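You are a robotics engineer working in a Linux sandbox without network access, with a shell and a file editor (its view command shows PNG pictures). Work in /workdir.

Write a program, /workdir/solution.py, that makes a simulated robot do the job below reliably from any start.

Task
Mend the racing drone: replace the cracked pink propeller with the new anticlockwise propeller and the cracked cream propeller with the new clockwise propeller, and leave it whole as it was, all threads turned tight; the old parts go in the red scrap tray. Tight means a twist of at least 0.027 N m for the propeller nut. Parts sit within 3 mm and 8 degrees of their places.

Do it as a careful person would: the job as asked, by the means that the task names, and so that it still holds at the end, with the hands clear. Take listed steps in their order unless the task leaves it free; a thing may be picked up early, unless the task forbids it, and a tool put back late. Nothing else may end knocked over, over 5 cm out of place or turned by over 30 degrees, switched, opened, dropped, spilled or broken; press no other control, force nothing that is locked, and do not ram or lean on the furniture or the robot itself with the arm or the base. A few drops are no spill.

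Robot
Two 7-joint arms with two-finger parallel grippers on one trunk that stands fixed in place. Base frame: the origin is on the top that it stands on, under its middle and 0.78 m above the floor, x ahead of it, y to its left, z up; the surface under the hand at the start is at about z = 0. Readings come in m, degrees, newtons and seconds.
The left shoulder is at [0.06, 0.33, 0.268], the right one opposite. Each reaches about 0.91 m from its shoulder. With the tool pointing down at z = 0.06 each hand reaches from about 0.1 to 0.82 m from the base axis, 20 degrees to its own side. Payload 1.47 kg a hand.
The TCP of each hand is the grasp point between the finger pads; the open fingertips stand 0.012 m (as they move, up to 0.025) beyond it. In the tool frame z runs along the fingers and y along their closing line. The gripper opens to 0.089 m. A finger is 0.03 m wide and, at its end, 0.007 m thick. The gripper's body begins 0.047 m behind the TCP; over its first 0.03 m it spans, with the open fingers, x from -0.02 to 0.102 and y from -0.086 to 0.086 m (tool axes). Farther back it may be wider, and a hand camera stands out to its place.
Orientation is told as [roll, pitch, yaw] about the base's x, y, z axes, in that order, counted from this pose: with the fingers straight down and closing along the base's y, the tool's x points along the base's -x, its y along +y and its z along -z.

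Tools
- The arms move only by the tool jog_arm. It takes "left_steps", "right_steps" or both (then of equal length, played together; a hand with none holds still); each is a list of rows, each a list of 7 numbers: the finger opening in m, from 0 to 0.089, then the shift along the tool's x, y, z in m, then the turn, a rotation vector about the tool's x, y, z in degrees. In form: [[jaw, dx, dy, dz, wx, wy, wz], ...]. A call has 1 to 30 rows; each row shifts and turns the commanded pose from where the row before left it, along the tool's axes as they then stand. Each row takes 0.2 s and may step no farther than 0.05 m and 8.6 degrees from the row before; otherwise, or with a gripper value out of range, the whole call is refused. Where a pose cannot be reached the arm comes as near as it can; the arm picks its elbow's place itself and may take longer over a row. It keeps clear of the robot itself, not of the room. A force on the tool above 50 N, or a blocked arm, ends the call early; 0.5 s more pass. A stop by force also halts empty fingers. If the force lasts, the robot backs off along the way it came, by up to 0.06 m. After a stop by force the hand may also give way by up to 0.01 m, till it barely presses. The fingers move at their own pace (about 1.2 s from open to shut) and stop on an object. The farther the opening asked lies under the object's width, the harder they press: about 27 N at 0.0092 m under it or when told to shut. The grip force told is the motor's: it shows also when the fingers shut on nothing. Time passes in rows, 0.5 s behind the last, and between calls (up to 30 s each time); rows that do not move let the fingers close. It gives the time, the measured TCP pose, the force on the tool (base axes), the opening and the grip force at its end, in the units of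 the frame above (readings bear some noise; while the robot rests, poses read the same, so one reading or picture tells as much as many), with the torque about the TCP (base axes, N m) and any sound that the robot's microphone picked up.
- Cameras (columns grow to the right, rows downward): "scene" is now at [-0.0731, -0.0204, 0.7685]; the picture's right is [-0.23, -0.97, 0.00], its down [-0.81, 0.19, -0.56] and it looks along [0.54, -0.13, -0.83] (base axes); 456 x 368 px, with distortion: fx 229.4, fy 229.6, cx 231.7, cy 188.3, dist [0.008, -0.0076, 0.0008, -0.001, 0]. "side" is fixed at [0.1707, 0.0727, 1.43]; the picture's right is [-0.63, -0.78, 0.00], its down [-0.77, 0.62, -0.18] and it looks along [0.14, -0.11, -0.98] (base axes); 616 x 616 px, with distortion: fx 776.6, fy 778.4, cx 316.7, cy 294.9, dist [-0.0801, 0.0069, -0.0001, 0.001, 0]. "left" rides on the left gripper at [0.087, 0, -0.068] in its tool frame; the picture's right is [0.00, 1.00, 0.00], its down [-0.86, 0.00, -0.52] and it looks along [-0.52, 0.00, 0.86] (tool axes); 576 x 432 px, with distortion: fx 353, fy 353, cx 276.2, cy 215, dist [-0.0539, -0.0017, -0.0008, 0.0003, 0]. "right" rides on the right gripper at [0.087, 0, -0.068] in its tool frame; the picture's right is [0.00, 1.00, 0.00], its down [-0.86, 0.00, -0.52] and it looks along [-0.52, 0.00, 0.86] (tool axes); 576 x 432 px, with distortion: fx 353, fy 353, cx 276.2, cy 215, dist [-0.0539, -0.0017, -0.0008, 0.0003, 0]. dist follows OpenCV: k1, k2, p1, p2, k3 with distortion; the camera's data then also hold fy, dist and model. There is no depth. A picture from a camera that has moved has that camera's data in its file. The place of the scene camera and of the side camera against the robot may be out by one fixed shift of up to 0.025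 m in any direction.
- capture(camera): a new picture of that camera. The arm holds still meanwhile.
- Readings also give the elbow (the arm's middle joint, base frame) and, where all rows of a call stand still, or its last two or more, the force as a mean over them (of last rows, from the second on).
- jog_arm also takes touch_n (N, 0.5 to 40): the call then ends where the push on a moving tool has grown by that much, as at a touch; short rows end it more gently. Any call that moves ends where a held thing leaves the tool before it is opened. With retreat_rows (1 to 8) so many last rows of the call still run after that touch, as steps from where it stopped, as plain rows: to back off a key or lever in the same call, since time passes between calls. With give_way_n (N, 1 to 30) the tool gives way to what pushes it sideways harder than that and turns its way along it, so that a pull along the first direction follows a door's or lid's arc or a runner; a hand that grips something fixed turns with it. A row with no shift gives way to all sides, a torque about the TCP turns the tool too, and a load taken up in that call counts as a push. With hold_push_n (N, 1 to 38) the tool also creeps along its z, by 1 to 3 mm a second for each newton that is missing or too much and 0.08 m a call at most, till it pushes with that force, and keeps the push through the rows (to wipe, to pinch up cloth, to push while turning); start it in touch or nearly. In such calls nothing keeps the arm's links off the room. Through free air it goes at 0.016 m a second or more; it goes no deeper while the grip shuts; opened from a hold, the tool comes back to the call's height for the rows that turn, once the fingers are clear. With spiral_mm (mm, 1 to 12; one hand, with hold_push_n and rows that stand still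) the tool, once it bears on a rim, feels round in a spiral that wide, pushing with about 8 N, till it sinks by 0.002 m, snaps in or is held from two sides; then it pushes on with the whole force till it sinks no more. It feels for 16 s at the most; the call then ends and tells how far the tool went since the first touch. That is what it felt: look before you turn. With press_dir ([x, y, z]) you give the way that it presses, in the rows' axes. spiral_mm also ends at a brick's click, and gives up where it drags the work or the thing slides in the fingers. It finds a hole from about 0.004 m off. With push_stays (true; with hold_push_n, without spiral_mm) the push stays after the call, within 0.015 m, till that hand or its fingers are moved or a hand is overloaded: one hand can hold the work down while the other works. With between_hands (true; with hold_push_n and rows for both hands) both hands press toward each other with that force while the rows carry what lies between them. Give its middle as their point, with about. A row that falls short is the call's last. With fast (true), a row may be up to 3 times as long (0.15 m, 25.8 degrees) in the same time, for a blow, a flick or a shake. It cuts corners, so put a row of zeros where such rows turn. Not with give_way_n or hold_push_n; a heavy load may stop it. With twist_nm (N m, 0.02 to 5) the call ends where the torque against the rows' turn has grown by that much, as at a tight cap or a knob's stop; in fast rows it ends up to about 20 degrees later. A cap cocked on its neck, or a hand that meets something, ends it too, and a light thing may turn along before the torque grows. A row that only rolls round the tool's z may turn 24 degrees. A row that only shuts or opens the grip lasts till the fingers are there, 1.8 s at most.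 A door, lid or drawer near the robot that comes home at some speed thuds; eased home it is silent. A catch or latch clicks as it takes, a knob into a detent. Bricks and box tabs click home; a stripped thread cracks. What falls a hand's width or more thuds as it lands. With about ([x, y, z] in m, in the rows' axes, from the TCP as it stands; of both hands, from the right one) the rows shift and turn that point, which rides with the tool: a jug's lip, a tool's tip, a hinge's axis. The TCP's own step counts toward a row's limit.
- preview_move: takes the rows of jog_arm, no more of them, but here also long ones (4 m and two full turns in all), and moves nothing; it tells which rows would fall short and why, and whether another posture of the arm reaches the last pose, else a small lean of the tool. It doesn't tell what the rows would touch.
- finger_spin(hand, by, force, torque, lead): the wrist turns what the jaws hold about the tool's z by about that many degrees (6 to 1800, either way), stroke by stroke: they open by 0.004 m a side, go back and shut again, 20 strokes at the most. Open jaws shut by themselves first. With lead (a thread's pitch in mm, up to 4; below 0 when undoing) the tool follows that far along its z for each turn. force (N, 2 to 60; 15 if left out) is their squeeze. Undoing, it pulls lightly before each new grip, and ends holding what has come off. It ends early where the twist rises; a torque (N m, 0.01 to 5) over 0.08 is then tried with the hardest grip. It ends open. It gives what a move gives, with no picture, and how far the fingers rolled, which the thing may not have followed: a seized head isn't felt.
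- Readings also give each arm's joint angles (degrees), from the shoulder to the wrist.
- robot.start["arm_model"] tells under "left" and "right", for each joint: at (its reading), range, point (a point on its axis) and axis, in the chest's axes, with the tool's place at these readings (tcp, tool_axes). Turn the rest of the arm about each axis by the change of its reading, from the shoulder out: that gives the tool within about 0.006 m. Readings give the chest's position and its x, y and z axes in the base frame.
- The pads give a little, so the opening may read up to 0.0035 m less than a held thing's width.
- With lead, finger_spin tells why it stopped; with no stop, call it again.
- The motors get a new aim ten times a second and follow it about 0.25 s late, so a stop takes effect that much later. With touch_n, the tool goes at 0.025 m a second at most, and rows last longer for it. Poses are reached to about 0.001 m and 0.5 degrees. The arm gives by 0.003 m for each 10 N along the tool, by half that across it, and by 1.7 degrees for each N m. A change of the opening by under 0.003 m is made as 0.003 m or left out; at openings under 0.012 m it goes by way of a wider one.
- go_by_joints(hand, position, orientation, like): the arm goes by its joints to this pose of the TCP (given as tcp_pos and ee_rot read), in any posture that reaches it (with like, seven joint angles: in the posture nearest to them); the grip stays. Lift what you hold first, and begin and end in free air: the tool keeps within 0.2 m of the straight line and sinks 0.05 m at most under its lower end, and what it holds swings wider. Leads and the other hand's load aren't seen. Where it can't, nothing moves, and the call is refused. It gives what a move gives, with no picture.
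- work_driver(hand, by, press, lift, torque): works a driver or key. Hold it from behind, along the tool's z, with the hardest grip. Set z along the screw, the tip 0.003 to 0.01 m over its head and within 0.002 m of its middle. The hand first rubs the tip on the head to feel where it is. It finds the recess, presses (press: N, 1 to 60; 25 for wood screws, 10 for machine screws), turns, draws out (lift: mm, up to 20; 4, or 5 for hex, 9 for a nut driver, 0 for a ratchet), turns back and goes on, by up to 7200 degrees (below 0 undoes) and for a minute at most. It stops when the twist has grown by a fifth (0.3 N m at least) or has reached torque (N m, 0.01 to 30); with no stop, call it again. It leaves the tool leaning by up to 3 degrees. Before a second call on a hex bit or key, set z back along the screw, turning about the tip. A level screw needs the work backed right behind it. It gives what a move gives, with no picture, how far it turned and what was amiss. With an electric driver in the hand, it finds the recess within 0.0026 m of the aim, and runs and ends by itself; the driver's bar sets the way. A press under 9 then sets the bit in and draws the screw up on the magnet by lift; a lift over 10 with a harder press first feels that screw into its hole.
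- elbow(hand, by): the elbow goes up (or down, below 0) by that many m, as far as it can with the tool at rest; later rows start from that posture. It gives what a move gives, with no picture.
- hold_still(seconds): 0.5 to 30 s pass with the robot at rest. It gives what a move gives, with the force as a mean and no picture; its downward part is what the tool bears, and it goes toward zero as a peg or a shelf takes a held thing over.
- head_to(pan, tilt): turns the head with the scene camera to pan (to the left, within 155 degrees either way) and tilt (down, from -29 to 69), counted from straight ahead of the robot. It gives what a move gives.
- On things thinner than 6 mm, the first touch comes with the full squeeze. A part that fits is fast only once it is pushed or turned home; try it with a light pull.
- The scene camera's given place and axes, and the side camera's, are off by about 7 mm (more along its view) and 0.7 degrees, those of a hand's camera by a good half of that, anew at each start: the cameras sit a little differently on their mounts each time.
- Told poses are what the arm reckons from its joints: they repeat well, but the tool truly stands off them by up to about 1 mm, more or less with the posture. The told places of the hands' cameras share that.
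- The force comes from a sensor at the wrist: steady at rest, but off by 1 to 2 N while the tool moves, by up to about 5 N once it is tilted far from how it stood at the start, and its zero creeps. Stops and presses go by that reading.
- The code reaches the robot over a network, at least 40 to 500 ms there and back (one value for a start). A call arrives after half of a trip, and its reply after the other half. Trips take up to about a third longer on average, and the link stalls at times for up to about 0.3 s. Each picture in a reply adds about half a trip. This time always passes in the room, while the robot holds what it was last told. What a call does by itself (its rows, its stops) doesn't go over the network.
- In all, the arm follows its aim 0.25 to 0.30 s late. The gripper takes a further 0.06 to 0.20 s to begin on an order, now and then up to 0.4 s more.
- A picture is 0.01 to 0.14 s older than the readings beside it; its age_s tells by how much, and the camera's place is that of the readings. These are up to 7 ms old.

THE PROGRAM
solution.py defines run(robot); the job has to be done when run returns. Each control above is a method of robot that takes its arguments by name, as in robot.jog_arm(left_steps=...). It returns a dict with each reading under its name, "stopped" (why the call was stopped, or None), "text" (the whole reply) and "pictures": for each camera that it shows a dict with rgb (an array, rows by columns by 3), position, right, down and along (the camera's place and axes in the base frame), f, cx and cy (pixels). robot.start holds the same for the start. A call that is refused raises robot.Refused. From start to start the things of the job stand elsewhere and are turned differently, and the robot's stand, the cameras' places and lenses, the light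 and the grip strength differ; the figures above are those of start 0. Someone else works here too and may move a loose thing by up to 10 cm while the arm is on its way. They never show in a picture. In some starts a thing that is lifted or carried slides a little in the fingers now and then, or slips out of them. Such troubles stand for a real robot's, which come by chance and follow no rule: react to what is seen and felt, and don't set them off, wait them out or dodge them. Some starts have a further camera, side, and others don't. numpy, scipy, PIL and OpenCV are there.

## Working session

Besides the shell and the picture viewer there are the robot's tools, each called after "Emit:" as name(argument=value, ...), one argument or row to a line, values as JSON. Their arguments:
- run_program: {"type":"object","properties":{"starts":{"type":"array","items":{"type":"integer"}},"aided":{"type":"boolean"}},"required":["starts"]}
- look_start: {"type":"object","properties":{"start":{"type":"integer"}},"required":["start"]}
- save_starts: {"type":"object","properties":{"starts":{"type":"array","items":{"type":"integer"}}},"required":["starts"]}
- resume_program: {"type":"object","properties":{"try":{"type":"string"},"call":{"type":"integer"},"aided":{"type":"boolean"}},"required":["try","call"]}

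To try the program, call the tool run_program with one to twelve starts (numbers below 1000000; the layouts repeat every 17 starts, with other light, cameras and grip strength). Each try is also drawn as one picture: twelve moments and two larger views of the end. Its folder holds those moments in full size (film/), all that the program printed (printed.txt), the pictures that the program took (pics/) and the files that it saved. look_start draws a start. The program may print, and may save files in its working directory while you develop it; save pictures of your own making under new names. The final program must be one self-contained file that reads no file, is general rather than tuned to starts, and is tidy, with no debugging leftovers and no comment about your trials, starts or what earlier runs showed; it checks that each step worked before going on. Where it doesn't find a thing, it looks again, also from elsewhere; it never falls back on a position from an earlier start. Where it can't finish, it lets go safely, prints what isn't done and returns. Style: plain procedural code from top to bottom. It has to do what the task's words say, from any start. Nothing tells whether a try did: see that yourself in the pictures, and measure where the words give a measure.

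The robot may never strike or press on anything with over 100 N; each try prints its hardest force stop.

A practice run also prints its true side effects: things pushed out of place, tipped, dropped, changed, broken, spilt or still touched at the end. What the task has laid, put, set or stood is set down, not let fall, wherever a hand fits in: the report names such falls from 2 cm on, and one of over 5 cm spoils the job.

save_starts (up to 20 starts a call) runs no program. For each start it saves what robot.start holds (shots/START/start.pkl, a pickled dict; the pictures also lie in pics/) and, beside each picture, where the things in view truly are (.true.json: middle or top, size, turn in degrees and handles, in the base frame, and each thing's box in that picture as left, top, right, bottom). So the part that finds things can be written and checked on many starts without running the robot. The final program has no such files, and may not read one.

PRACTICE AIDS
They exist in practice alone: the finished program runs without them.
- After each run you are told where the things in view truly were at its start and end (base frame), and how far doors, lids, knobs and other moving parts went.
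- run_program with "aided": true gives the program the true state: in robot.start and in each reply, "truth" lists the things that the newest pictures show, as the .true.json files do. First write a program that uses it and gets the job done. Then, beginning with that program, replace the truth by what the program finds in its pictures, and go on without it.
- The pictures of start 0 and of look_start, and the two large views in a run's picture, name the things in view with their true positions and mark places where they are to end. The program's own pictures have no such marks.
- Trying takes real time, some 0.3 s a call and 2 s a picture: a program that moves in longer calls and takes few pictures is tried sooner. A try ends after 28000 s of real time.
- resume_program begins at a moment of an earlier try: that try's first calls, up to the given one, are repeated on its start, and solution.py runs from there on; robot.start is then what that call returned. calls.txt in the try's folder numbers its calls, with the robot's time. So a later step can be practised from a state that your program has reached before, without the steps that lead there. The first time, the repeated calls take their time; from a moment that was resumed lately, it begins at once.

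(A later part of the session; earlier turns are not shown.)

Emit:
run_program(
  starts=[9,16,119,120,121,123,124,127,129,134],
  aided=true,
)

```text
start 9: the program ran to its end; ended at 1852 s after 842 calls; force stops 0; side effects: none; picture: runs/051_start9/film.png
truly, at the start (base frame, m): clockwise propeller middle [0.461, -0.1, 0.035], turned -90.0 degrees; anticlockwise propeller middle [0.553, 0.236, 0.024], turned -87.0 degrees; anticlockwise propeller middle [0.332, -0.096, 0.035], turned -90.0 degrees; clockwise propeller middle [0.557, 0.105, 0.024], turned -87.0 degrees; propeller nut middle [0.472, -0.106, 0.041], turned -90.0 degrees; propeller nut middle [0.473, -0.284, 0.041], turned -90.0 degrees; propeller nut middle [0.336, -0.108, 0.041], turned -90.0 degrees; propeller nut middle [0.339, -0.287, 0.041], turned -90.0 degrees; cracked pink propeller middle [0.483, -0.288, 0.035], turned -90.0 degrees; cracked cream propeller middle [0.346, -0.278, 0.035], turned -90.0 degrees; red scrap tray top [0.295, -0.555, 0.004], turned -90.0 degrees; battery connector middle [0.415, -0.16, 0.055], turned to 67.1 degrees (shut 0.0, open 82.0); front right motor middle [0.336, -0.108, 0.022], turned to -0.0 degrees (shut 0.0, open 360.0); rear right motor middle [0.472, -0.106, 0.022], turned to -0.0 degrees (shut 0.0, open 360.0); coiled cable middle [0.688, -0.444, 0.467], turned -4.0 degrees; racing drone middle [0.403, -0.197, 0.047], turned -90.0 degrees
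truly, at the end (base frame, m): clockwise propeller middle [0.456, -0.094, 0.035], turned -83.0 degrees; anticlockwise propeller middle [0.478, -0.272, 0.035], turned 92.0 degrees; anticlockwise propeller middle [0.327, -0.104, 0.035], turned -83.0 degrees; clockwise propeller middle [0.367, -0.295, 0.035], turned -149.0 degrees; propeller nut middle [0.467, -0.099, 0.041], turned -83.0 degrees; propeller nut middle [0.488, -0.276, 0.041], turned 0.0 degrees; propeller nut middle [0.332, -0.116, 0.041], turned -83.0 degrees; propeller nut middle [0.356, -0.294, 0.041], turned 60.0 degrees; cracked pink propeller middle [0.281, -0.541, 0.01], turned 27.0 degrees; cracked cream propeller middle [0.295, -0.572, 0.012], turned -168.0 degrees; red scrap tray top [0.295, -0.555, 0.004], turned -90.0 degrees; spare arm middle [0.289, 0.495, 0.005], turned -90.0 degrees; spare arm middle [0.317, 0.495, 0.005], turned -90.0 degrees; front left motor middle [0.356, -0.294, 0.022], turned to -92.3 degrees (shut 0.0, open 360.0); spare parts tray middle [0.327, 0.495, 0.009], turned -90.0 degrees; spare motor middle [0.362, 0.547, 0.02], turned -35.0 degrees
truly, parts that move: battery connector turns from 0 (shut) to 82 (open) degrees: 67.1 at the start, 67.1 to 67.1 on the way, 67.1 at the end; front right motor turns from 0 (shut) to 360 (open) degrees: -0 at the start, -0 to -0 on the way, -0 at the end; rear right motor turns from 0 (shut) to 360 (open) degrees: -0 at the start, -0 to -0 on the way, -0 at the end; front left motor turns from 0 (shut) to 360 (open) degrees: -0 at the start, -129.2 to 24.6 on the way, -92.3 at the end; rear left motor turns from 0 (shut) to 360 (open) degrees: -0 at the start, -35 to 39.3 on the way, 1.4 at the end; second screw box lid turns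 from 0 (shut) to 150 (open) degrees: -0 at the start, -0 to -0 on the way, -0 at the end; third screw box lid turns from 0 (shut) to 150 (open) degrees: -0 at the start, -0 to -0 on the way, -0 at the end; first screw box lid turns from 0 (shut) to 150 (open) degrees: -0 at the start, -0 to -0 on the way, -0 at the end

start 16: the program ran to its end; ended at 1019 s after 645 calls; force stops 0; side effects: none; picture: runs/051_start16/film.png
truly, at the start (base frame, m): clockwise propeller middle [0.411, -0.2, 0.035], turned -90.0 degrees; anticlockwise propeller middle [0.451, 0.123, 0.024], turned -70.0 degrees; anticlockwise propeller middle [0.282, -0.196, 0.035], turned -90.0 degrees; clockwise propeller middle [0.491, -0.001, 0.024], turned -70.0 degrees; propeller nut middle [0.422, -0.206, 0.041], turned -90.0 degrees; propeller nut middle [0.423, -0.384, 0.041], turned -90.0 degrees; propeller nut middle [0.286, -0.208, 0.041], turned -90.0 degrees; propeller nut middle [0.289, -0.387, 0.041], turned -90.0 degrees; cracked pink propeller middle [0.433, -0.388, 0.035], turned -90.0 degrees; cracked cream propeller middle [0.296, -0.378, 0.035], turned -90.0 degrees; red scrap tray top [0.245, -0.655, 0.004], turned -90.0 degrees; coiled cable middle [0.638, -0.544, 0.467], turned -4.0 degrees; propeller stand middle [0.451, 0.052, 0.015], turned -70.0 degrees; spare nut middle [0.313, 0.062, 0.006], turned -67.0 degrees; spare nut middle [0.334, 0.077, 0.006], turned -43.0 degrees; rear right motor middle [0.422, -0.206, 0.022], turned to -0.0 degrees (shut 0.0, open 360.0)
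truly, at the end (base frame, m): clockwise propeller middle [0.399, -0.157, 0.035], turned -88.0 degrees; anticlockwise propeller middle [0.406, -0.344, 0.035], turned 130.0 degrees; anticlockwise propeller middle [0.27, -0.157, 0.035], turned -88.0 degrees; clockwise propeller middle [0.492, -0.002, 0.024], turned -70.0 degrees; propeller nut middle [0.409, -0.163, 0.041], turned -88.0 degrees; propeller nut middle [0.359, -0.402, 0.007], turned -80.0 degrees; propeller nut middle [0.273, -0.17, 0.041], turned -88.0 degrees; propeller nut middle [0.283, -0.348, 0.041], turned 17.0 degrees; cracked pink propeller middle [0.241, -0.641, 0.008], turned 171.0 degrees; cracked cream propeller middle [0.273, -0.344, 0.035], turned 17.0 degrees; red scrap tray top [0.245, -0.655, 0.004], turned -90.0 degrees; front left motor middle [0.283, -0.348, 0.022], turned to 104.6 degrees (shut 0.0, open 360.0); spare motor middle [0.312, 0.447, 0.02], turned -35.0 degrees; flight battery middle [0.367, 0.55, 0.019], turned -90.0 degrees; spare arm middle [0.239, 0.395, 0.005], turned -90.0 degrees; spare motor middle [0.305, 0.403, 0.02], turned -110.0 degrees
truly, parts that move: rear right motor turns from 0 (shut) to 360 (open) degrees: -0 at the start, -0 to -0 on the way, 0 at the end; battery connector turns from 0 (shut) to 82 (open) degrees: 67.1 at the start, 67.1 to 67.1 on the way, 67.1 at the end; front right motor turns from 0 (shut) to 360 (open) degrees: -0 at the start, -0 to -0 on the way, -0 at the end; front left motor turns from 0 (shut) to 360 (open) degrees: -0 at the start, -0 to 104.6 on the way, 104.6 at the end; rear left motor turns from 0 (shut) to 360 (open) degrees: -0 at the start, -25.8 to 69 on the way, 65.3 at the end; second screw box lid turns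 from 0 (shut) to 150 (open) degrees: -0 at the start, -0 to -0 on the way, -0 at the end; third screw box lid turns from 0 (shut) to 150 (open) degrees: -0 at the start, -0 to -0 on the way, -0 at the end

start 119: the program ran to its end; ended at 2390 s after 1151 calls; force stops 0; side effects: none; picture: runs/051_start119/film.png
truly, at the start (base frame, m): clockwise propeller middle [0.461, -0.05, 0.035], turned -90.0 degrees; anticlockwise propeller middle [0.52, 0.27, 0.024], turned -70.0 degrees; anticlockwise propeller middle [0.332, -0.046, 0.035], turned -90.0 degrees; clockwise propeller middle [0.561, 0.146, 0.024], turned -70.0 degrees; propeller nut middle [0.472, -0.056, 0.041], turned -90.0 degrees; propeller nut middle [0.473, -0.234, 0.041], turned -90.0 degrees; cracked pink propeller middle [0.483, -0.238, 0.035], turned -90.0 degrees; cracked cream propeller middle [0.346, -0.228, 0.035], turned -90.0 degrees; red scrap tray top [0.295, -0.505, 0.004], turned -90.0 degrees; battery connector middle [0.415, -0.11, 0.055], turned to 67.1 degrees (shut 0.0, open 82.0); rear right motor middle [0.472, -0.056, 0.022], turned to -0.0 degrees (shut 0.0, open 360.0); first screw box lid middle [0.555, 0.012, 0.01], turned to -0.0 degrees (shut 0.0, open 150.0); second screw box lid middle [0.555, -0.028, 0.01], turned to -0.0 degrees (shut 0.0, open 150.0); third screw box lid middle [0.555, -0.069, 0.01], turned to -0.0 degrees (shut 0.0, open 150.0); front right motor middle [0.336, -0.058, 0.022], turned to -0.0 degrees (shut 0.0, open 360.0); racing drone middle [0.403, -0.147, 0.047], turned -90.0 degrees
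truly, at the end (base frame, m): clockwise propeller middle [0.438, -0.035, 0.035], turned -86.0 degrees; anticlockwise propeller middle [0.472, -0.223, 0.035], turned -95.0 degrees; anticlockwise propeller middle [0.309, -0.04, 0.035], turned -86.0 degrees; clockwise propeller middle [0.34, -0.232, 0.035], turned -149.0 degrees; propeller nut middle [0.449, -0.04, 0.041], turned -86.0 degrees; propeller nut middle [0.462, -0.218, 0.041], turned -96.0 degrees; propeller nut middle [0.313, -0.052, 0.041], turned -86.0 degrees; propeller nut middle [0.329, -0.23, 0.041], turned -16.0 degrees; cracked pink propeller middle [0.291, -0.492, 0.008], turned 173.0 degrees; cracked cream propeller middle [0.294, -0.471, 0.015], turned -44.0 degrees; red scrap tray top [0.295, -0.505, 0.004], turned -90.0 degrees; spare arm middle [0.289, 0.545, 0.005], turned -90.0 degrees; spare arm middle [0.317, 0.545, 0.005], turned -90.0 degrees; spare parts tray middle [0.327, 0.545, 0.009], turned -90.0 degrees; front left motor middle [0.329, -0.23, 0.022], turned to 0.8 degrees (shut 0.0, open 360.0); spare motor middle [0.355, 0.553, 0.02], turned -110.0 degrees
truly, parts that move: battery connector turns from 0 (shut) to 82 (open) degrees: 67.1 at the start, 67.1 to 67.2 on the way, 67.2 at the end; rear right motor turns from 0 (shut) to 360 (open) degrees: -0 at the start, -0 to -0 on the way, -0 at the end; first screw box lid turns from 0 (shut) to 150 (open) degrees: -0 at the start, -0 to -0 on the way, -0 at the end; second screw box lid turns from 0 (shut) to 150 (open) degrees: -0 at the start, -0 to -0 on the way, -0 at the end; third screw box lid turns from 0 (shut) to 150 (open) degrees: -0 at the start, -0 to -0 on the way, -0 at the end; front right motor turns from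 0 (shut) to 360 (open) degrees: -0 at the start, -0 to 0.5 on the way, 0.5 at the end; front left motor turns from 0 (shut) to 360 (open) degrees: -0 at the start, -37.4 to 102 on the way, 0.8 at the end; rear left motor turns from 0 (shut) to 360 (open) degrees: -0 at the start, -39.3 to 65.7 on the way, -39.2 at the end

start 120: the program ran to its end; ended at 1662 s after 939 calls; force stops 0; side effects: none; picture: runs/051_start120/film.png
truly, at the start (base frame, m): clockwise propeller middle [0.461, -0.15, 0.035], turned -90.0 degrees; anticlockwise propeller middle [0.552, 0.17, 0.024], turned -73.0 degrees; anticlockwise propeller middle [0.332, -0.146, 0.035], turned -90.0 degrees; clockwise propeller middle [0.588, 0.044, 0.024], turned -73.0 degrees; propeller nut middle [0.472, -0.156, 0.041], turned -90.0 degrees; propeller nut middle [0.473, -0.334, 0.041], turned -90.0 degrees; propeller nut middle [0.339, -0.337, 0.041], turned -90.0 degrees; cracked pink propeller middle [0.483, -0.338, 0.035], turned -90.0 degrees; cracked cream propeller middle [0.346, -0.328, 0.035], turned -90.0 degrees; red scrap tray top [0.295, -0.605, 0.004], turned -90.0 degrees; coiled cable middle [0.688, -0.494, 0.467], turned -4.0 degrees; rear right motor middle [0.472, -0.156, 0.022], turned to -0.0 degrees (shut 0.0, open 360.0); first screw box lid middle [0.555, -0.088, 0.01], turned to -0.0 degrees (shut 0.0, open 150.0); battery connector middle [0.415, -0.21, 0.055], turned to 67.1 degrees (shut 0.0, open 82.0); second screw box lid middle [0.555, -0.128, 0.01], turned to -0.0 degrees (shut 0.0, open 150.0); propeller stand middle [0.55, 0.099, 0.015], turned -73.0 degrees
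truly, at the end (base frame, m): clockwise propeller middle [0.453, -0.119, 0.035], turned -85.0 degrees; anticlockwise propeller middle [0.49, -0.309, 0.035], turned -109.0 degrees; anticlockwise propeller middle [0.324, -0.127, 0.035], turned -85.0 degrees; clockwise propeller middle [0.588, 0.043, 0.024], turned -73.0 degrees; propeller nut middle [0.464, -0.124, 0.041], turned -85.0 degrees; propeller nut middle [0.375, -0.362, 0.007], turned 94.0 degrees; propeller nut middle [0.329, -0.139, 0.041], turned -85.0 degrees; propeller nut middle [0.348, -0.317, 0.041], turned -63.0 degrees; cracked pink propeller middle [0.293, -0.59, 0.008], turned 171.0 degrees; cracked cream propeller middle [0.352, -0.306, 0.035], turned -68.0 degrees; red scrap tray top [0.295, -0.605, 0.004], turned -90.0 degrees; front left motor middle [0.348, -0.317, 0.022], turned to 16.7 degrees (shut 0.0, open 360.0); spare arm middle [0.289, 0.445, 0.005], turned -90.0 degrees; spare motor middle [0.362, 0.497, 0.02], turned -35.0 degrees; spare arm middle [0.317, 0.445, 0.005], turned -90.0 degrees; spare parts tray middle [0.327, 0.445, 0.009], turned -90.0 degrees
truly, parts that move: rear right motor turns from 0 (shut) to 360 (open) degrees: -0 at the start, -0 to -0 on the way, -0 at the end; first screw box lid turns from 0 (shut) to 150 (open) degrees: -0 at the start, -0 to -0 on the way, -0 at the end; battery connector turns from 0 (shut) to 82 (open) degrees: 67.1 at the start, 67.1 to 67.1 on the way, 67.1 at the end; second screw box lid turns from 0 (shut) to 150 (open) degrees: -0 at the start, -0 to -0 on the way, -0 at the end; front left motor turns from 0 (shut) to 360 (open) degrees: -0 at the start, -21.8 to 16.7 on the way, 16.7 at the end; front right motor turns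 from 0 (shut) to 360 (open) degrees: -0 at the start, -0 to -0 on the way, -0 at the end; rear left motor turns from 0 (shut) to 360 (open) degrees: -0 at the start, -18.6 to 103.8 on the way, 93.3 at the end; third screw box lid turns from 0 (shut) to 150 (open) degrees: -0 at the start, -0 to -0 on the way, -0 at the end

start 121: the program ran to its end; ended at 1114 s after 532 calls; force stops 0; side effects: none; picture: runs/051_start121/film.png
truly, at the start (base frame, m): clockwise propeller middle [0.461, -0.05, 0.035], turned -90.0 degrees; anticlockwise propeller middle [0.51, 0.273, 0.024], turned -68.0 degrees; anticlockwise propeller middle [0.332, -0.046, 0.035], turned -90.0 degrees; clockwise propeller middle [0.556, 0.151, 0.024], turned -68.0 degrees; propeller nut middle [0.472, -0.056, 0.041], turned -90.0 degrees; propeller nut middle [0.473, -0.234, 0.041], turned -90.0 degrees; propeller nut middle [0.336, -0.058, 0.041], turned -90.0 degrees; propeller nut middle [0.339, -0.237, 0.041], turned -90.0 degrees; cracked pink propeller middle [0.483, -0.238, 0.035], turned -90.0 degrees; cracked cream propeller middle [0.346, -0.228, 0.035], turned -90.0 degrees; red scrap tray top [0.295, -0.505, 0.004], turned -90.0 degrees; soldering iron cord middle [0.485, -0.627, 0.037]; red scrap tray middle [0.295, -0.505, 0.013], turned -90.0 degrees; soldering iron middle [0.663, -0.542, 0.113], turned -91.0 degrees; drinking glass middle [0.605, -0.438, 0.052], turned -90.0 degrees; tip sponge middle [0.618, -0.55, 0.041], turned -90.0 degrees
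truly, at the end (base frame, m): clockwise propeller middle [0.457, -0.054, 0.035], turned -88.0 degrees; anticlockwise propeller middle [0.464, -0.234, 0.035], turned 93.0 degrees; anticlockwise propeller middle [0.328, -0.055, 0.035], turned -88.0 degrees; clockwise propeller middle [0.338, -0.235, 0.035], turned -34.0 degrees; propeller nut middle [0.467, -0.06, 0.041], turned -88.0 degrees; propeller nut middle [0.475, -0.238, 0.041], turned 3.0 degrees; propeller nut middle [0.332, -0.067, 0.041], turned -88.0 degrees; propeller nut middle [0.341, -0.246, 0.041], turned -10.0 degrees; cracked pink propeller middle [0.294, -0.49, 0.008], turned 170.0 degrees; cracked cream propeller middle [0.295, -0.47, 0.015], turned -44.0 degrees; red scrap tray top [0.295, -0.505, 0.004], turned -90.0 degrees; spare arm middle [0.289, 0.545, 0.005], turned -90.0 degrees; spare arm middle [0.317, 0.545, 0.005], turned -90.0 degrees; spare parts tray middle [0.327, 0.545, 0.009], turned -90.0 degrees; front left motor middle [0.341, -0.246, 0.022], turned to 50.1 degrees (shut 0.0, open 360.0); spare motor middle [0.355, 0.553, 0.02], turned -110.0 degrees
truly, parts that move: front left motor turns from 0 (shut) to 360 (open) degrees: -0 at the start, -3.2 to 106.8 on the way, 50.1 at the end; rear left motor turns from 0 (shut) to 360 (open) degrees: -0 at the start, -5.8 to 92.7 on the way, 57.6 at the end; battery connector turns from 0 (shut) to 82 (open) degrees: 67.1 at the start, 67.1 to 67.1 on the way, 67.1 at the end; front right motor turns from 0 (shut) to 360 (open) degrees: -0 at the start, -0 to -0 on the way, -0 at the end; rear right motor turns from 0 (shut) to 360 (open) degrees: 0 at the start, 0 to 0 on the way, -0 at the end; second screw box lid turns from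 0 (shut) to 150 (open) degrees: -0 at the start, -0 to -0 on the way, -0 at the end; third screw box lid turns from 0 (shut) to 150 (open) degrees: -0 at the start, -0 to -0 on the way, -0 at the end; first screw box lid turns from 0 (shut) to 150 (open) degrees: -0 at the start, -0 to -0 on the way, -0 at the end

start 123: the program ran to its end; ended at 1225 s after 419 calls; force stops 0; side effects: none; picture: runs/051_start123/film.png
truly, at the start (base frame, m): clockwise propeller middle [0.411, -0.05, 0.035], turned -90.0 degrees; anticlockwise propeller middle [0.429, 0.264, 0.024], turned -87.0 degrees; anticlockwise propeller middle [0.282, -0.046, 0.035], turned -90.0 degrees; clockwise propeller middle [0.433, 0.133, 0.024], turned -87.0 degrees; propeller nut middle [0.422, -0.056, 0.041], turned -90.0 degrees; propeller nut middle [0.423, -0.234, 0.041], turned -90.0 degrees; propeller nut middle [0.286, -0.058, 0.041], turned -90.0 degrees; propeller nut middle [0.289, -0.237, 0.041], turned -90.0 degrees; cracked pink propeller middle [0.433, -0.238, 0.035], turned -90.0 degrees; cracked cream propeller middle [0.296, -0.228, 0.035], turned -90.0 degrees; red scrap tray top [0.245, -0.505, 0.004], turned -90.0 degrees; soldering iron middle [0.613, -0.542, 0.113], turned -91.0 degrees; soldering iron cord middle [0.435, -0.627, 0.037]; drinking glass middle [0.555, -0.438, 0.052], turned -90.0 degrees; tip sponge middle [0.568, -0.55, 0.041], turned -90.0 degrees; coiled cable middle [0.638, -0.394, 0.467], turned -4.0 degrees
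truly, at the end (base frame, m): clockwise propeller middle [0.408, -0.047, 0.035], turned -92.0 degrees; anticlockwise propeller middle [0.423, -0.226, 0.035], turned -38.0 degrees; anticlockwise propeller middle [0.279, -0.039, 0.035], turned -92.0 degrees; clockwise propeller middle [0.291, -0.233, 0.035], turned -153.0 degrees; propeller nut middle [0.418, -0.053, 0.041], turned -92.0 degrees; propeller nut middle [0.414, -0.231, 0.041], turned -67.0 degrees; propeller nut middle [0.282, -0.051, 0.041], turned -92.0 degrees; propeller nut middle [0.28, -0.23, 0.041], turned -64.0 degrees; cracked pink propeller middle [0.238, -0.49, 0.008], turned 169.0 degrees; cracked cream propeller middle [0.244, -0.467, 0.015], turned -40.0 degrees; red scrap tray top [0.245, -0.505, 0.004], turned -90.0 degrees; spare arm middle [0.239, 0.545, 0.005], turned -90.0 degrees; spare arm middle [0.267, 0.545, 0.005], turned -90.0 degrees; spare parts tray middle [0.277, 0.545, 0.009], turned -90.0 degrees; spare motor middle [0.305, 0.553, 0.02], turned -110.0 degrees; spare motor middle [0.307, 0.51, 0.02], turned -90.0 degrees
truly, parts that move: battery connector turns from 0 (shut) to 82 (open) degrees: 67.1 at the start, 67.1 to 67.2 on the way, 67.2 at the end; front right motor turns from 0 (shut) to 360 (open) degrees: -0 at the start, -0 to -0 on the way, -0 at the end; front left motor turns from 0 (shut) to 360 (open) degrees: -0 at the start, -12.6 to 98.6 on the way, 47.1 at the end; rear left motor turns from 0 (shut) to 360 (open) degrees: -0 at the start, -23.2 to 66.6 on the way, 22.3 at the end; rear right motor turns from 0 (shut) to 360 (open) degrees: 0 at the start, 0 to 0 on the way, -0 at the end; second screw box lid turns from 0 (shut) to 150 (open) degrees: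 -0 at the start, -0 to -0 on the way, -0 at the end; third screw box lid turns from 0 (shut) to 150 (open) degrees: -0 at the start, -0 to -0 on the way, -0 at the end; first screw box lid turns from 0 (shut) to 150 (open) degrees: -0 at the start, -0 to -0 on the way, -0 at the end

start 124: the program ran to its end; ended at 1058 s after 509 calls; force stops 0; side effects: none; picture: runs/051_start124/film.png
truly, at the start (base frame, m): clockwise propeller middle [0.461, -0.05, 0.035], turned -90.0 degrees; anticlockwise propeller middle [0.514, 0.279, 0.024], turned -64.0 degrees; anticlockwise propeller middle [0.332, -0.046, 0.035], turned -90.0 degrees; clockwise propeller middle [0.569, 0.16, 0.024], turned -64.0 degrees; propeller nut middle [0.472, -0.056, 0.041], turned -90.0 degrees; propeller nut middle [0.473, -0.234, 0.041], turned -90.0 degrees; propeller nut middle [0.336, -0.058, 0.041], turned -90.0 degrees; propeller nut middle [0.339, -0.237, 0.041], turned -90.0 degrees; cracked pink propeller middle [0.483, -0.238, 0.035], turned -90.0 degrees; cracked cream propeller middle [0.346, -0.228, 0.035], turned -90.0 degrees; red scrap tray top [0.295, -0.505, 0.004], turned -90.0 degrees; drinking glass middle [0.605, -0.438, 0.052], turned -90.0 degrees; soldering iron middle [0.663, -0.542, 0.113], turned -91.0 degrees; battery connector middle [0.415, -0.11, 0.055], turned to 67.1 degrees (shut 0.0, open 82.0); rear right motor middle [0.472, -0.056, 0.022], turned to -0.0 degrees (shut 0.0, open 360.0); coiled cable middle [0.688, -0.394, 0.467], turned -4.0 degrees
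truly, at the end (base frame, m): clockwise propeller middle [0.459, -0.053, 0.035], turned -91.0 degrees; anticlockwise propeller middle [0.457, -0.233, 0.035], turned 92.0 degrees; anticlockwise propeller middle [0.33, -0.047, 0.035], turned -91.0 degrees; clockwise propeller middle [0.599, 0.168, 0.004], turned -66.0 degrees; propeller nut middle [0.469, -0.059, 0.041], turned -91.0 degrees; propeller nut middle [0.468, -0.237, 0.041], turned -59.0 degrees; propeller nut middle [0.333, -0.059, 0.041], turned -91.0 degrees; propeller nut middle [0.407, -0.302, 0.007], turned 0.0 degrees; cracked pink propeller middle [0.292, -0.491, 0.008], turned 171.0 degrees; cracked cream propeller middle [0.295, -0.47, 0.015], turned -43.0 degrees; red scrap tray top [0.295, -0.505, 0.004], turned -90.0 degrees; spare arm middle [0.289, 0.545, 0.005], turned -90.0 degrees; spare arm middle [0.317, 0.545, 0.005], turned -90.0 degrees; spare parts tray middle [0.327, 0.545, 0.009], turned -90.0 degrees; front left motor middle [0.334, -0.238, 0.022], turned to 22.0 degrees (shut 0.0, open 360.0); spare motor middle [0.355, 0.553, 0.02], turned -110.0 degrees
truly, parts that move: battery connector turns from 0 (shut) to 82 (open) degrees: 67.1 at the start, 67.1 to 67.1 on the way, 67.1 at the end; rear right motor turns from 0 (shut) to 360 (open) degrees: -0 at the start, -0 to -0 on the way, 0 at the end; front left motor turns from 0 (shut) to 360 (open) degrees: -0 at the start, -12.5 to 25.7 on the way, 22 at the end; front right motor turns from 0 (shut) to 360 (open) degrees: -0 at the start, -0 to -0 on the way, -0 at the end; rear left motor turns from 0 (shut) to 360 (open) degrees: -0 at the start, -22.8 to 81 on the way, 44 at the end; second screw box lid turns from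 0 (shut) to 150 (open) degrees: -0 at the start, -0 to -0 on the way, -0 at the end; third screw box lid turns from 0 (shut) to 150 (open) degrees: -0 at the start, -0 to -0 on the way, -0 at the end; first screw box lid turns from 0 (shut) to 150 (open) degrees: -0 at the start, -0 to -0 on the way, -0 at the end

start 127: the program ran to its end; ended at 1504 s after 772 calls; force stops 0; side effects: none; picture: runs/051_start127/film.png
truly, at the start (base frame, m): clockwise propeller middle [0.411, 0.0, 0.035], turned -90.0 degrees; anticlockwise propeller middle [0.485, 0.321, 0.024], turned -102.0 degrees; anticlockwise propeller middle [0.282, 0.004, 0.035], turned -90.0 degrees; clockwise propeller middle [0.455, 0.194, 0.024], turned -102.0 degrees; propeller nut middle [0.422, -0.006, 0.041], turned -90.0 degrees; propeller nut middle [0.423, -0.184, 0.041], turned -90.0 degrees; propeller nut middle [0.286, -0.008, 0.041], turned -90.0 degrees; propeller nut middle [0.289, -0.187, 0.041], turned -90.0 degrees; cracked pink propeller middle [0.433, -0.188, 0.035], turned -90.0 degrees; cracked cream propeller middle [0.296, -0.178, 0.035], turned -90.0 degrees; red scrap tray top [0.245, -0.455, 0.004], turned -90.0 degrees; coiled cable middle [0.638, -0.344, 0.467], turned -4.0 degrees; soldering iron middle [0.613, -0.492, 0.113], turned -91.0 degrees; drinking glass middle [0.556, -0.388, 0.052], turned -90.0 degrees; battery connector middle [0.365, -0.06, 0.055], turned to 67.1 degrees (shut 0.0, open 82.0); masking tape middle [0.678, -0.509, 0.473], turned -106.0 degrees
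truly, at the end (base frame, m): clockwise propeller middle [0.397, 0.011, 0.035], turned -117.0 degrees; anticlockwise propeller middle [0.395, -0.174, 0.035], turned 91.0 degrees; anticlockwise propeller middle [0.264, 0.01, 0.035], turned -90.0 degrees; clockwise propeller middle [0.264, -0.19, 0.035], turned 88.0 degrees; propeller nut middle [0.404, 0.0, 0.041], turned -117.0 degrees; propeller nut middle [0.405, -0.178, 0.041], turned -43.0 degrees; propeller nut middle [0.268, -0.002, 0.041], turned -90.0 degrees; propeller nut middle [0.271, -0.181, 0.041], turned 5.0 degrees; cracked pink propeller middle [0.233, -0.427, 0.013], turned 1.0 degrees; cracked cream propeller middle [0.246, -0.417, 0.015], turned -38.0 degrees; red scrap tray top [0.245, -0.455, 0.004], turned -90.0 degrees; spare arm middle [0.267, 0.595, 0.005], turned -90.0 degrees; spare parts tray middle [0.277, 0.595, 0.009], turned -90.0 degrees; spare motor middle [0.307, 0.56, 0.02], turned -90.0 degrees; spare motor middle [0.305, 0.603, 0.02], turned -110.0 degrees; spare motor middle [0.312, 0.647, 0.02], turned -35.0 degrees
truly, parts that move: battery connector turns from 0 (shut) to 82 (open) degrees: 67.1 at the start, 67.1 to 67.1 on the way, 67.1 at the end; front left motor turns from 0 (shut) to 360 (open) degrees: -0 at the start, -13.8 to 133.3 on the way, 32.4 at the end; front right motor turns from 0 (shut) to 360 (open) degrees: -0 at the start, -0 to -0 on the way, -0 at the end; rear left motor turns from 0 (shut) to 360 (open) degrees: -0 at the start, -23.1 to 58.5 on the way, 28.1 at the end; rear right motor turns from 0 (shut) to 360 (open) degrees: -0 at the start, -27.2 to -0 on the way, -27.2 at the end; second screw box lid turns from 0 (shut) to 150 (open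) degrees: -0 at the start, -0 to -0 on the way, -0 at the end; third screw box lid turns from 0 (shut) to 150 (open) degrees: -0 at the start, -0 to -0 on the way, -0 at the end; first screw box lid turns from 0 (shut) to 150 (open) degrees: -0 at the start, -0 to -0 on the way, -0 at the end

start 129: the program ran to its end; ended at 1599 s after 882 calls; force stops 0; side effects: none; picture: runs/051_start129/film.png
truly, at the start (base frame, m): clockwise propeller middle [0.461, -0.05, 0.035], turned -90.0 degrees; anticlockwise propeller middle [0.508, 0.271, 0.024], turned -59.0 degrees; anticlockwise propeller middle [0.332, -0.046, 0.035], turned -90.0 degrees; clockwise propeller middle [0.574, 0.158, 0.024], turned -59.0 degrees; propeller nut middle [0.472, -0.056, 0.041], turned -90.0 degrees; propeller nut middle [0.473, -0.234, 0.041], turned -90.0 degrees; propeller nut middle [0.336, -0.058, 0.041], turned -90.0 degrees; propeller nut middle [0.339, -0.237, 0.041], turned -90.0 degrees; cracked pink propeller middle [0.483, -0.238, 0.035], turned -90.0 degrees; cracked cream propeller middle [0.346, -0.228, 0.035], turned -90.0 degrees; red scrap tray top [0.295, -0.505, 0.004], turned -90.0 degrees; battery connector middle [0.415, -0.11, 0.055], turned to 67.1 degrees (shut 0.0, open 82.0); rear right motor middle [0.472, -0.056, 0.022], turned to -0.0 degrees (shut 0.0, open 360.0); first screw box lid middle [0.555, 0.012, 0.01], turned to -0.0 degrees (shut 0.0, open 150.0); second screw box lid middle [0.555, -0.028, 0.01], turned to -0.0 degrees (shut 0.0, open 150.0); front right motor middle [0.336, -0.058, 0.022], turned to -0.0 degrees (shut 0.0, open 360.0)
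truly, at the end (base frame, m): clockwise propeller middle [0.458, -0.045, 0.035], turned -86.0 degrees; anticlockwise propeller middle [0.484, -0.239, 0.035], turned -152.0 degrees; anticlockwise propeller middle [0.329, -0.051, 0.035], turned -86.0 degrees; clockwise propeller middle [0.361, -0.243, 0.035], turned -152.0 degrees; propeller nut middle [0.469, -0.051, 0.041], turned -86.0 degrees; propeller nut middle [0.483, -0.228, 0.041], turned 2.0 degrees; propeller nut middle [0.333, -0.063, 0.041], turned -86.0 degrees; propeller nut middle [0.35, -0.241, 0.041], turned -19.0 degrees; cracked pink propeller middle [0.279, -0.49, 0.008], turned -21.0 degrees; cracked cream propeller middle [0.302, -0.469, 0.01], turned -42.0 degrees; red scrap tray top [0.298, -0.507, 0.004], turned -91.0 degrees; spare arm middle [0.289, 0.545, 0.005], turned -90.0 degrees; spare arm middle [0.317, 0.545, 0.005], turned -90.0 degrees; spare parts tray middle [0.327, 0.545, 0.009], turned -90.0 degrees; front left motor middle [0.35, -0.241, 0.022], turned to 42.3 degrees (shut 0.0, open 360.0); spare motor middle [0.355, 0.553, 0.02], turned -110.0 degrees
truly, parts that move: battery connector turns from 0 (shut) to 82 (open) degrees: 67.1 at the start, 67.1 to 67.1 on the way, 67.1 at the end; rear right motor turns from 0 (shut) to 360 (open) degrees: -0 at the start, -0 to -0 on the way, -0 at the end; first screw box lid turns from 0 (shut) to 150 (open) degrees: -0 at the start, -0 to -0 on the way, -0 at the end; second screw box lid turns from 0 (shut) to 150 (open) degrees: -0 at the start, -0 to -0 on the way, -0 at the end; front right motor turns from 0 (shut) to 360 (open) degrees: -0 at the start, -0 to -0 on the way, -0 at the end; front left motor turns from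 0 (shut) to 360 (open) degrees: -0 at the start, -24.4 to 104.8 on the way, 42.3 at the end; rear left motor turns from 0 (shut) to 360 (open) degrees: -0 at the start, -6.5 to 92.7 on the way, 52.2 at the end; third screw box lid turns from 0 (shut) to 150 (open) degrees: -0 at the start, -0 to -0 on the way, -0 at the end

start 134: the program ran to its end; ended at 1513 s after 780 calls; force stops 0; side effects: none; picture: runs/051_start134/film.png
truly, at the start (base frame, m): clockwise propeller middle [0.461, -0.1, 0.035], turned -90.0 degrees; anticlockwise propeller middle [0.548, 0.231, 0.024], turned -90.0 degrees; anticlockwise propeller middle [0.332, -0.096, 0.035], turned -90.0 degrees; clockwise propeller middle [0.545, 0.1, 0.024], turned -90.0 degrees; propeller nut middle [0.472, -0.106, 0.041], turned -90.0 degrees; propeller nut middle [0.473, -0.284, 0.041], turned -90.0 degrees; propeller nut middle [0.336, -0.108, 0.041], turned -90.0 degrees; propeller nut middle [0.339, -0.287, 0.041], turned -90.0 degrees; cracked pink propeller middle [0.483, -0.288, 0.035], turned -90.0 degrees; cracked cream propeller middle [0.346, -0.278, 0.035], turned -90.0 degrees; red scrap tray top [0.295, -0.555, 0.004], turned -90.0 degrees; battery connector middle [0.415, -0.16, 0.055], turned to 67.1 degrees (shut 0.0, open 82.0); front right motor middle [0.336, -0.108, 0.022], turned to -0.0 degrees (shut 0.0, open 360.0); rear right motor middle [0.472, -0.106, 0.022], turned to -0.0 degrees (shut 0.0, open 360.0); coiled cable middle [0.688, -0.444, 0.467], turned -4.0 degrees; racing drone middle [0.403, -0.197, 0.047], turned -90.0 degrees
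truly, at the end (base frame, m): clockwise propeller middle [0.456, -0.092, 0.035], turned -84.0 degrees; anticlockwise propeller middle [0.475, -0.271, 0.035], turned 97.0 degrees; anticlockwise propeller middle [0.327, -0.101, 0.035], turned -84.0 degrees; clockwise propeller middle [0.346, -0.3, 0.035], turned 90.0 degrees; propeller nut middle [0.467, -0.097, 0.041], turned -84.0 degrees; propeller nut middle [0.486, -0.274, 0.041], turned 128.0 degrees; propeller nut middle [0.332, -0.113, 0.041], turned -84.0 degrees; propeller nut middle [0.353, -0.291, 0.041], turned -10.0 degrees; cracked pink propeller middle [0.291, -0.537, 0.009], turned 172.0 degrees; cracked cream propeller middle [0.275, -0.573, 0.007], turned 76.0 degrees; red scrap tray top [0.295, -0.555, 0.004], turned -90.0 degrees; spare arm middle [0.289, 0.495, 0.005], turned -90.0 degrees; spare arm middle [0.317, 0.495, 0.005], turned -90.0 degrees; front left motor middle [0.353, -0.291, 0.022], turned to 43.4 degrees (shut 0.0, open 360.0); spare parts tray middle [0.327, 0.495, 0.009], turned -90.0 degrees; spare motor middle [0.362, 0.547, 0.02], turned -35.0 degrees
truly, parts that move: battery connector turns from 0 (shut) to 82 (open) degrees: 67.1 at the start, 67.1 to 67.1 on the way, 67.1 at the end; front right motor turns from 0 (shut) to 360 (open) degrees: -0 at the start, -0 to -0 on the way, 0 at the end; rear right motor turns from 0 (shut) to 360 (open) degrees: -0 at the start, -0 to -0 on the way, 0 at the end; front left motor turns from 0 (shut) to 360 (open) degrees: -0 at the start, -17.3 to 142.5 on the way, 43.4 at the end; rear left motor turns from 0 (shut) to 360 (open) degrees: -0 at the start, -10.7 to 95 on the way, 62.6 at the end; second screw box lid turns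 from 0 (shut) to 150 (open) degrees: -0 at the start, -0 to -0 on the way, -0 at the end; third screw box lid turns from 0 (shut) to 150 (open) degrees: -0 at the start, -0 to -0 on the way, -0 at the end; first screw box lid turns from 0 (shut) to 150 (open) degrees: -0 at the start, -0 to -0 on the way, -0 at the end
```

```bash
cd /workdir; ls; ls dev dev/r; cat dev/sum.sh; dev/sum.sh 051
```

```text
dev
pics
runs
shots
solution.py
start0
view
dev:
build.sh
c2.py
c3.py
c4.py
cal.py
common.py
e1.py
e10.py
e11.py
e12.py
e13.py
e14.py
e15.py
e16.py
e17.py
e18.py
e19.py
e2.py
e20.py
e21.py
e22.py
e23.py
e24.py
e26.py
e27.py
e28.py
e3.py
e30.py
e31.py
e4.py
e5.py
e6.py
e7.py
e8.py
e9.py
final.py
h.py
k1.py
k2.py
k3.py
k4.py
k5.py
k6.py
k7.py
lg.sh
lib0.py
m1.py
mk.py
mont.py
offs.pkl
p
p3.py
p4.py
p5.py
p6.py
p7.py
p8.py
q
r
r_040
r_047
s8.sh
sub.py
sum.sh
t1.py
t2.py
t3.py
t4.py
t6.py
t7.py
t8.py
t9.py
v1.py
v2.py
v3.py
v9.py
w1.py
w2.py
w3.py
w4.py
w5.py
w6.py
w7.py
x1.py
x2.py
x3.py
x4.py
x5.py
x6.py
x7.py
x8.py

dev/r:
a_head.py
b_motion.py
c_see.py
d_find.py
e_task.py
z_dbg.py
#!/bin/bash
for d in runs/$1_*; do echo "== ${d#runs/}"; grep -h "^DROP\|^While\|^Stopped\|^Both\|Error" $d/log.txt | sed -e 's/^While \([a-z]*\) \(off \)*the \(new \|cracked \)*\([a-z]*\) \([a-z]*\)/\1 \4 \5/' -e 's/ w0\.[0-9]* F.*//' -e 's/Not done.*//' -e 's/propeller/prop/g' -e 's/the //g' | uniq -c | sed 's/^ *1 /  /;s/^ *\([0-9]\)/  \1x/' | cut -c1-110; done
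== 051_start119
  DROP prop t271 c118 [0.4191, -0.1502, 0.1275] h89
  fitting pink prop: prop slipped out of fingers.
  3x fitting pink prop: fingers do not get hold of prop.
  DROP nut t926 c410 [0.3491, -0.2486, 0.0852] h-24
  taking cream nut: nut slipped out of fingers.
  DROP prop t990 c451 [0.3252, -0.2625, 0.056] h-24
  scrapping cream prop: prop slipped out of fingers.
  DROP nut t1235 c593 [0.3888, -0.2625, 0.0729] h-89
  tightening cream nut: nut slipped out of fingers.
  tightening cream nut: nut is not to be seen.
  5x tightening cream nut: nut does not go on cream shaft.
  Both props are replaced and their nuts are tight.
== 051_start120
  DROP prop t272 c117 [0.4571, 0.0057, 0.1262] h27
  3x fitting pink prop: prop slipped out of fingers.
  fitting pink prop: fingers have caught something else with prop.
  fitting pink prop: fingers do not get hold of prop.
  2x fitting pink prop: fingers have caught something else with prop.
  DROP nut t883 c448 [0.4382, -0.36, 0.0845] h-55
  tightening pink nut: nut slipped out of fingers.
  2x tightening pink nut: nut is not to be seen.
  6x tightening pink nut: there is no nut between fingers.
  Stopped: nine attempts have failed. 
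== 051_start121
  DROP prop t711 c316 [0.4888, 0.139, 0.1229] h93
  fitting cream prop: prop slipped out of fingers.
  DROP nut t882 c425 [0.3974, -0.2899, 0.0851] h-50
  tightening cream nut: nut slipped out of fingers.
  tightening cream nut: fingers do not get down to loose nut.
  Both props are replaced and their nuts are tight.
== 051_start123
  Both props are replaced and their nuts are tight.
== 051_start124
  DROP prop t715 c314 [0.5911, 0.152, 0.0527] h96
  fitting cream prop: prop slipped out of fingers.
  3x fitting cream prop: fingers do not get hold of prop.
  fitting cream prop: right hand does not get where it should.
  3x fitting cream prop: fingers do not get hold of prop.
  fitting cream prop: right hand does not get where it should.
  Stopped: nine attempts have failed. 
== 051_start127
  DROP prop t210 c93 [0.4108, -0.2347, 0.0692] h127
  scrapping pink prop: prop slipped out of fingers.
  DROP prop t314 c158 [0.361, -0.1421, 0.126] h118
  fitting pink prop: prop slipped out of fingers.
  DROP nut t780 c357 [0.3522, -0.2444, 0.0844] h-47
  taking cream nut: nut slipped out of fingers.
  DROP prop t887 c428 [0.3805, -0.0397, 0.1261] h18
  2x fitting cream prop: prop slipped out of fingers.
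  fitting cream prop: fingers do not get hold of prop.
  fitting cream prop: prop slipped out of fingers.
  Both props are replaced and their nuts are tight.
== 051_start129
  DROP prop t206 c91 [0.3863, -0.3915, 0.0686] h66
  scrapping pink prop: prop slipped out of fingers.
  DROP prop t308 c155 [0.4135, -0.2279, 0.1256] h109
  3x fitting pink prop: prop slipped out of fingers.
  2x fitting pink prop: dropped pink prop is not to be seen.
  fitting pink prop: prop slipped out of fingers.
  Both props are replaced and their nuts are tight.
== 051_start134
  DROP prop t262 c122 [0.456, 0.0606, 0.1265] h106
  fitting pink prop: prop slipped out of fingers.
  DROP nut t756 c339 [0.3803, -0.3151, 0.0851] h-44
  taking cream nut: nut slipped out of fingers.
  DROP prop t820 c385 [0.317, -0.3872, 0.069] h-21
  scrapping cream prop: prop slipped out of fingers.
  DROP prop t916 c449 [0.4715, 0.0125, 0.1272] h48
  fitting cream prop: prop slipped out of fingers.
  3x fitting cream prop: fingers do not get hold of prop.
  2x fitting cream prop: prop slipped out of fingers.
  Both props are replaced and their nuts are tight.
== 051_start16
  DROP nut t158 c66 [0.419, -0.3896, 0.0854] h-47
  taking pink nut: nut slipped out of fingers.
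  DROP nut t409 c225 [0.3348, -0.4249, 0.0586] h-88
  tightening pink nut: nut slipped out of fingers.
  tightening pink nut: fingers do not get down to loose nut.
  tightening pink nut: there is no nut between fingers.
  tightening pink nut: nut slipped out of fingers.
  5x tightening pink nut: fingers do not get down to loose nut.
  Stopped: nine attempts have failed. 
== 051_start9
  scrapping pink prop: prop slipped out of fingers.
  DROP prop t359 c154 [0.4117, -0.2971, 0.1256] h124
  2x fitting pink prop: prop slipped out of fingers.
  DROP nut t1007 c420 [0.4012, -0.33, 0.0851] h-55
  taking cream nut: nut slipped out of fingers.
  DROP prop t1084 c466 [0.3181, -0.3937, 0.0703] h-20
  2x scrapping cream prop: prop slipped out of fingers.
  DROP prop t1277 c567 [0.3665, -0.3457, 0.0688] h-21
  fitting cream prop: prop slipped out of fingers.
  DROP nut t1546 c708 [0.4048, -0.3375, 0.0696] h-86
  tightening cream nut: nut slipped out of fingers.
  Both props are replaced and their nuts are tight.
```

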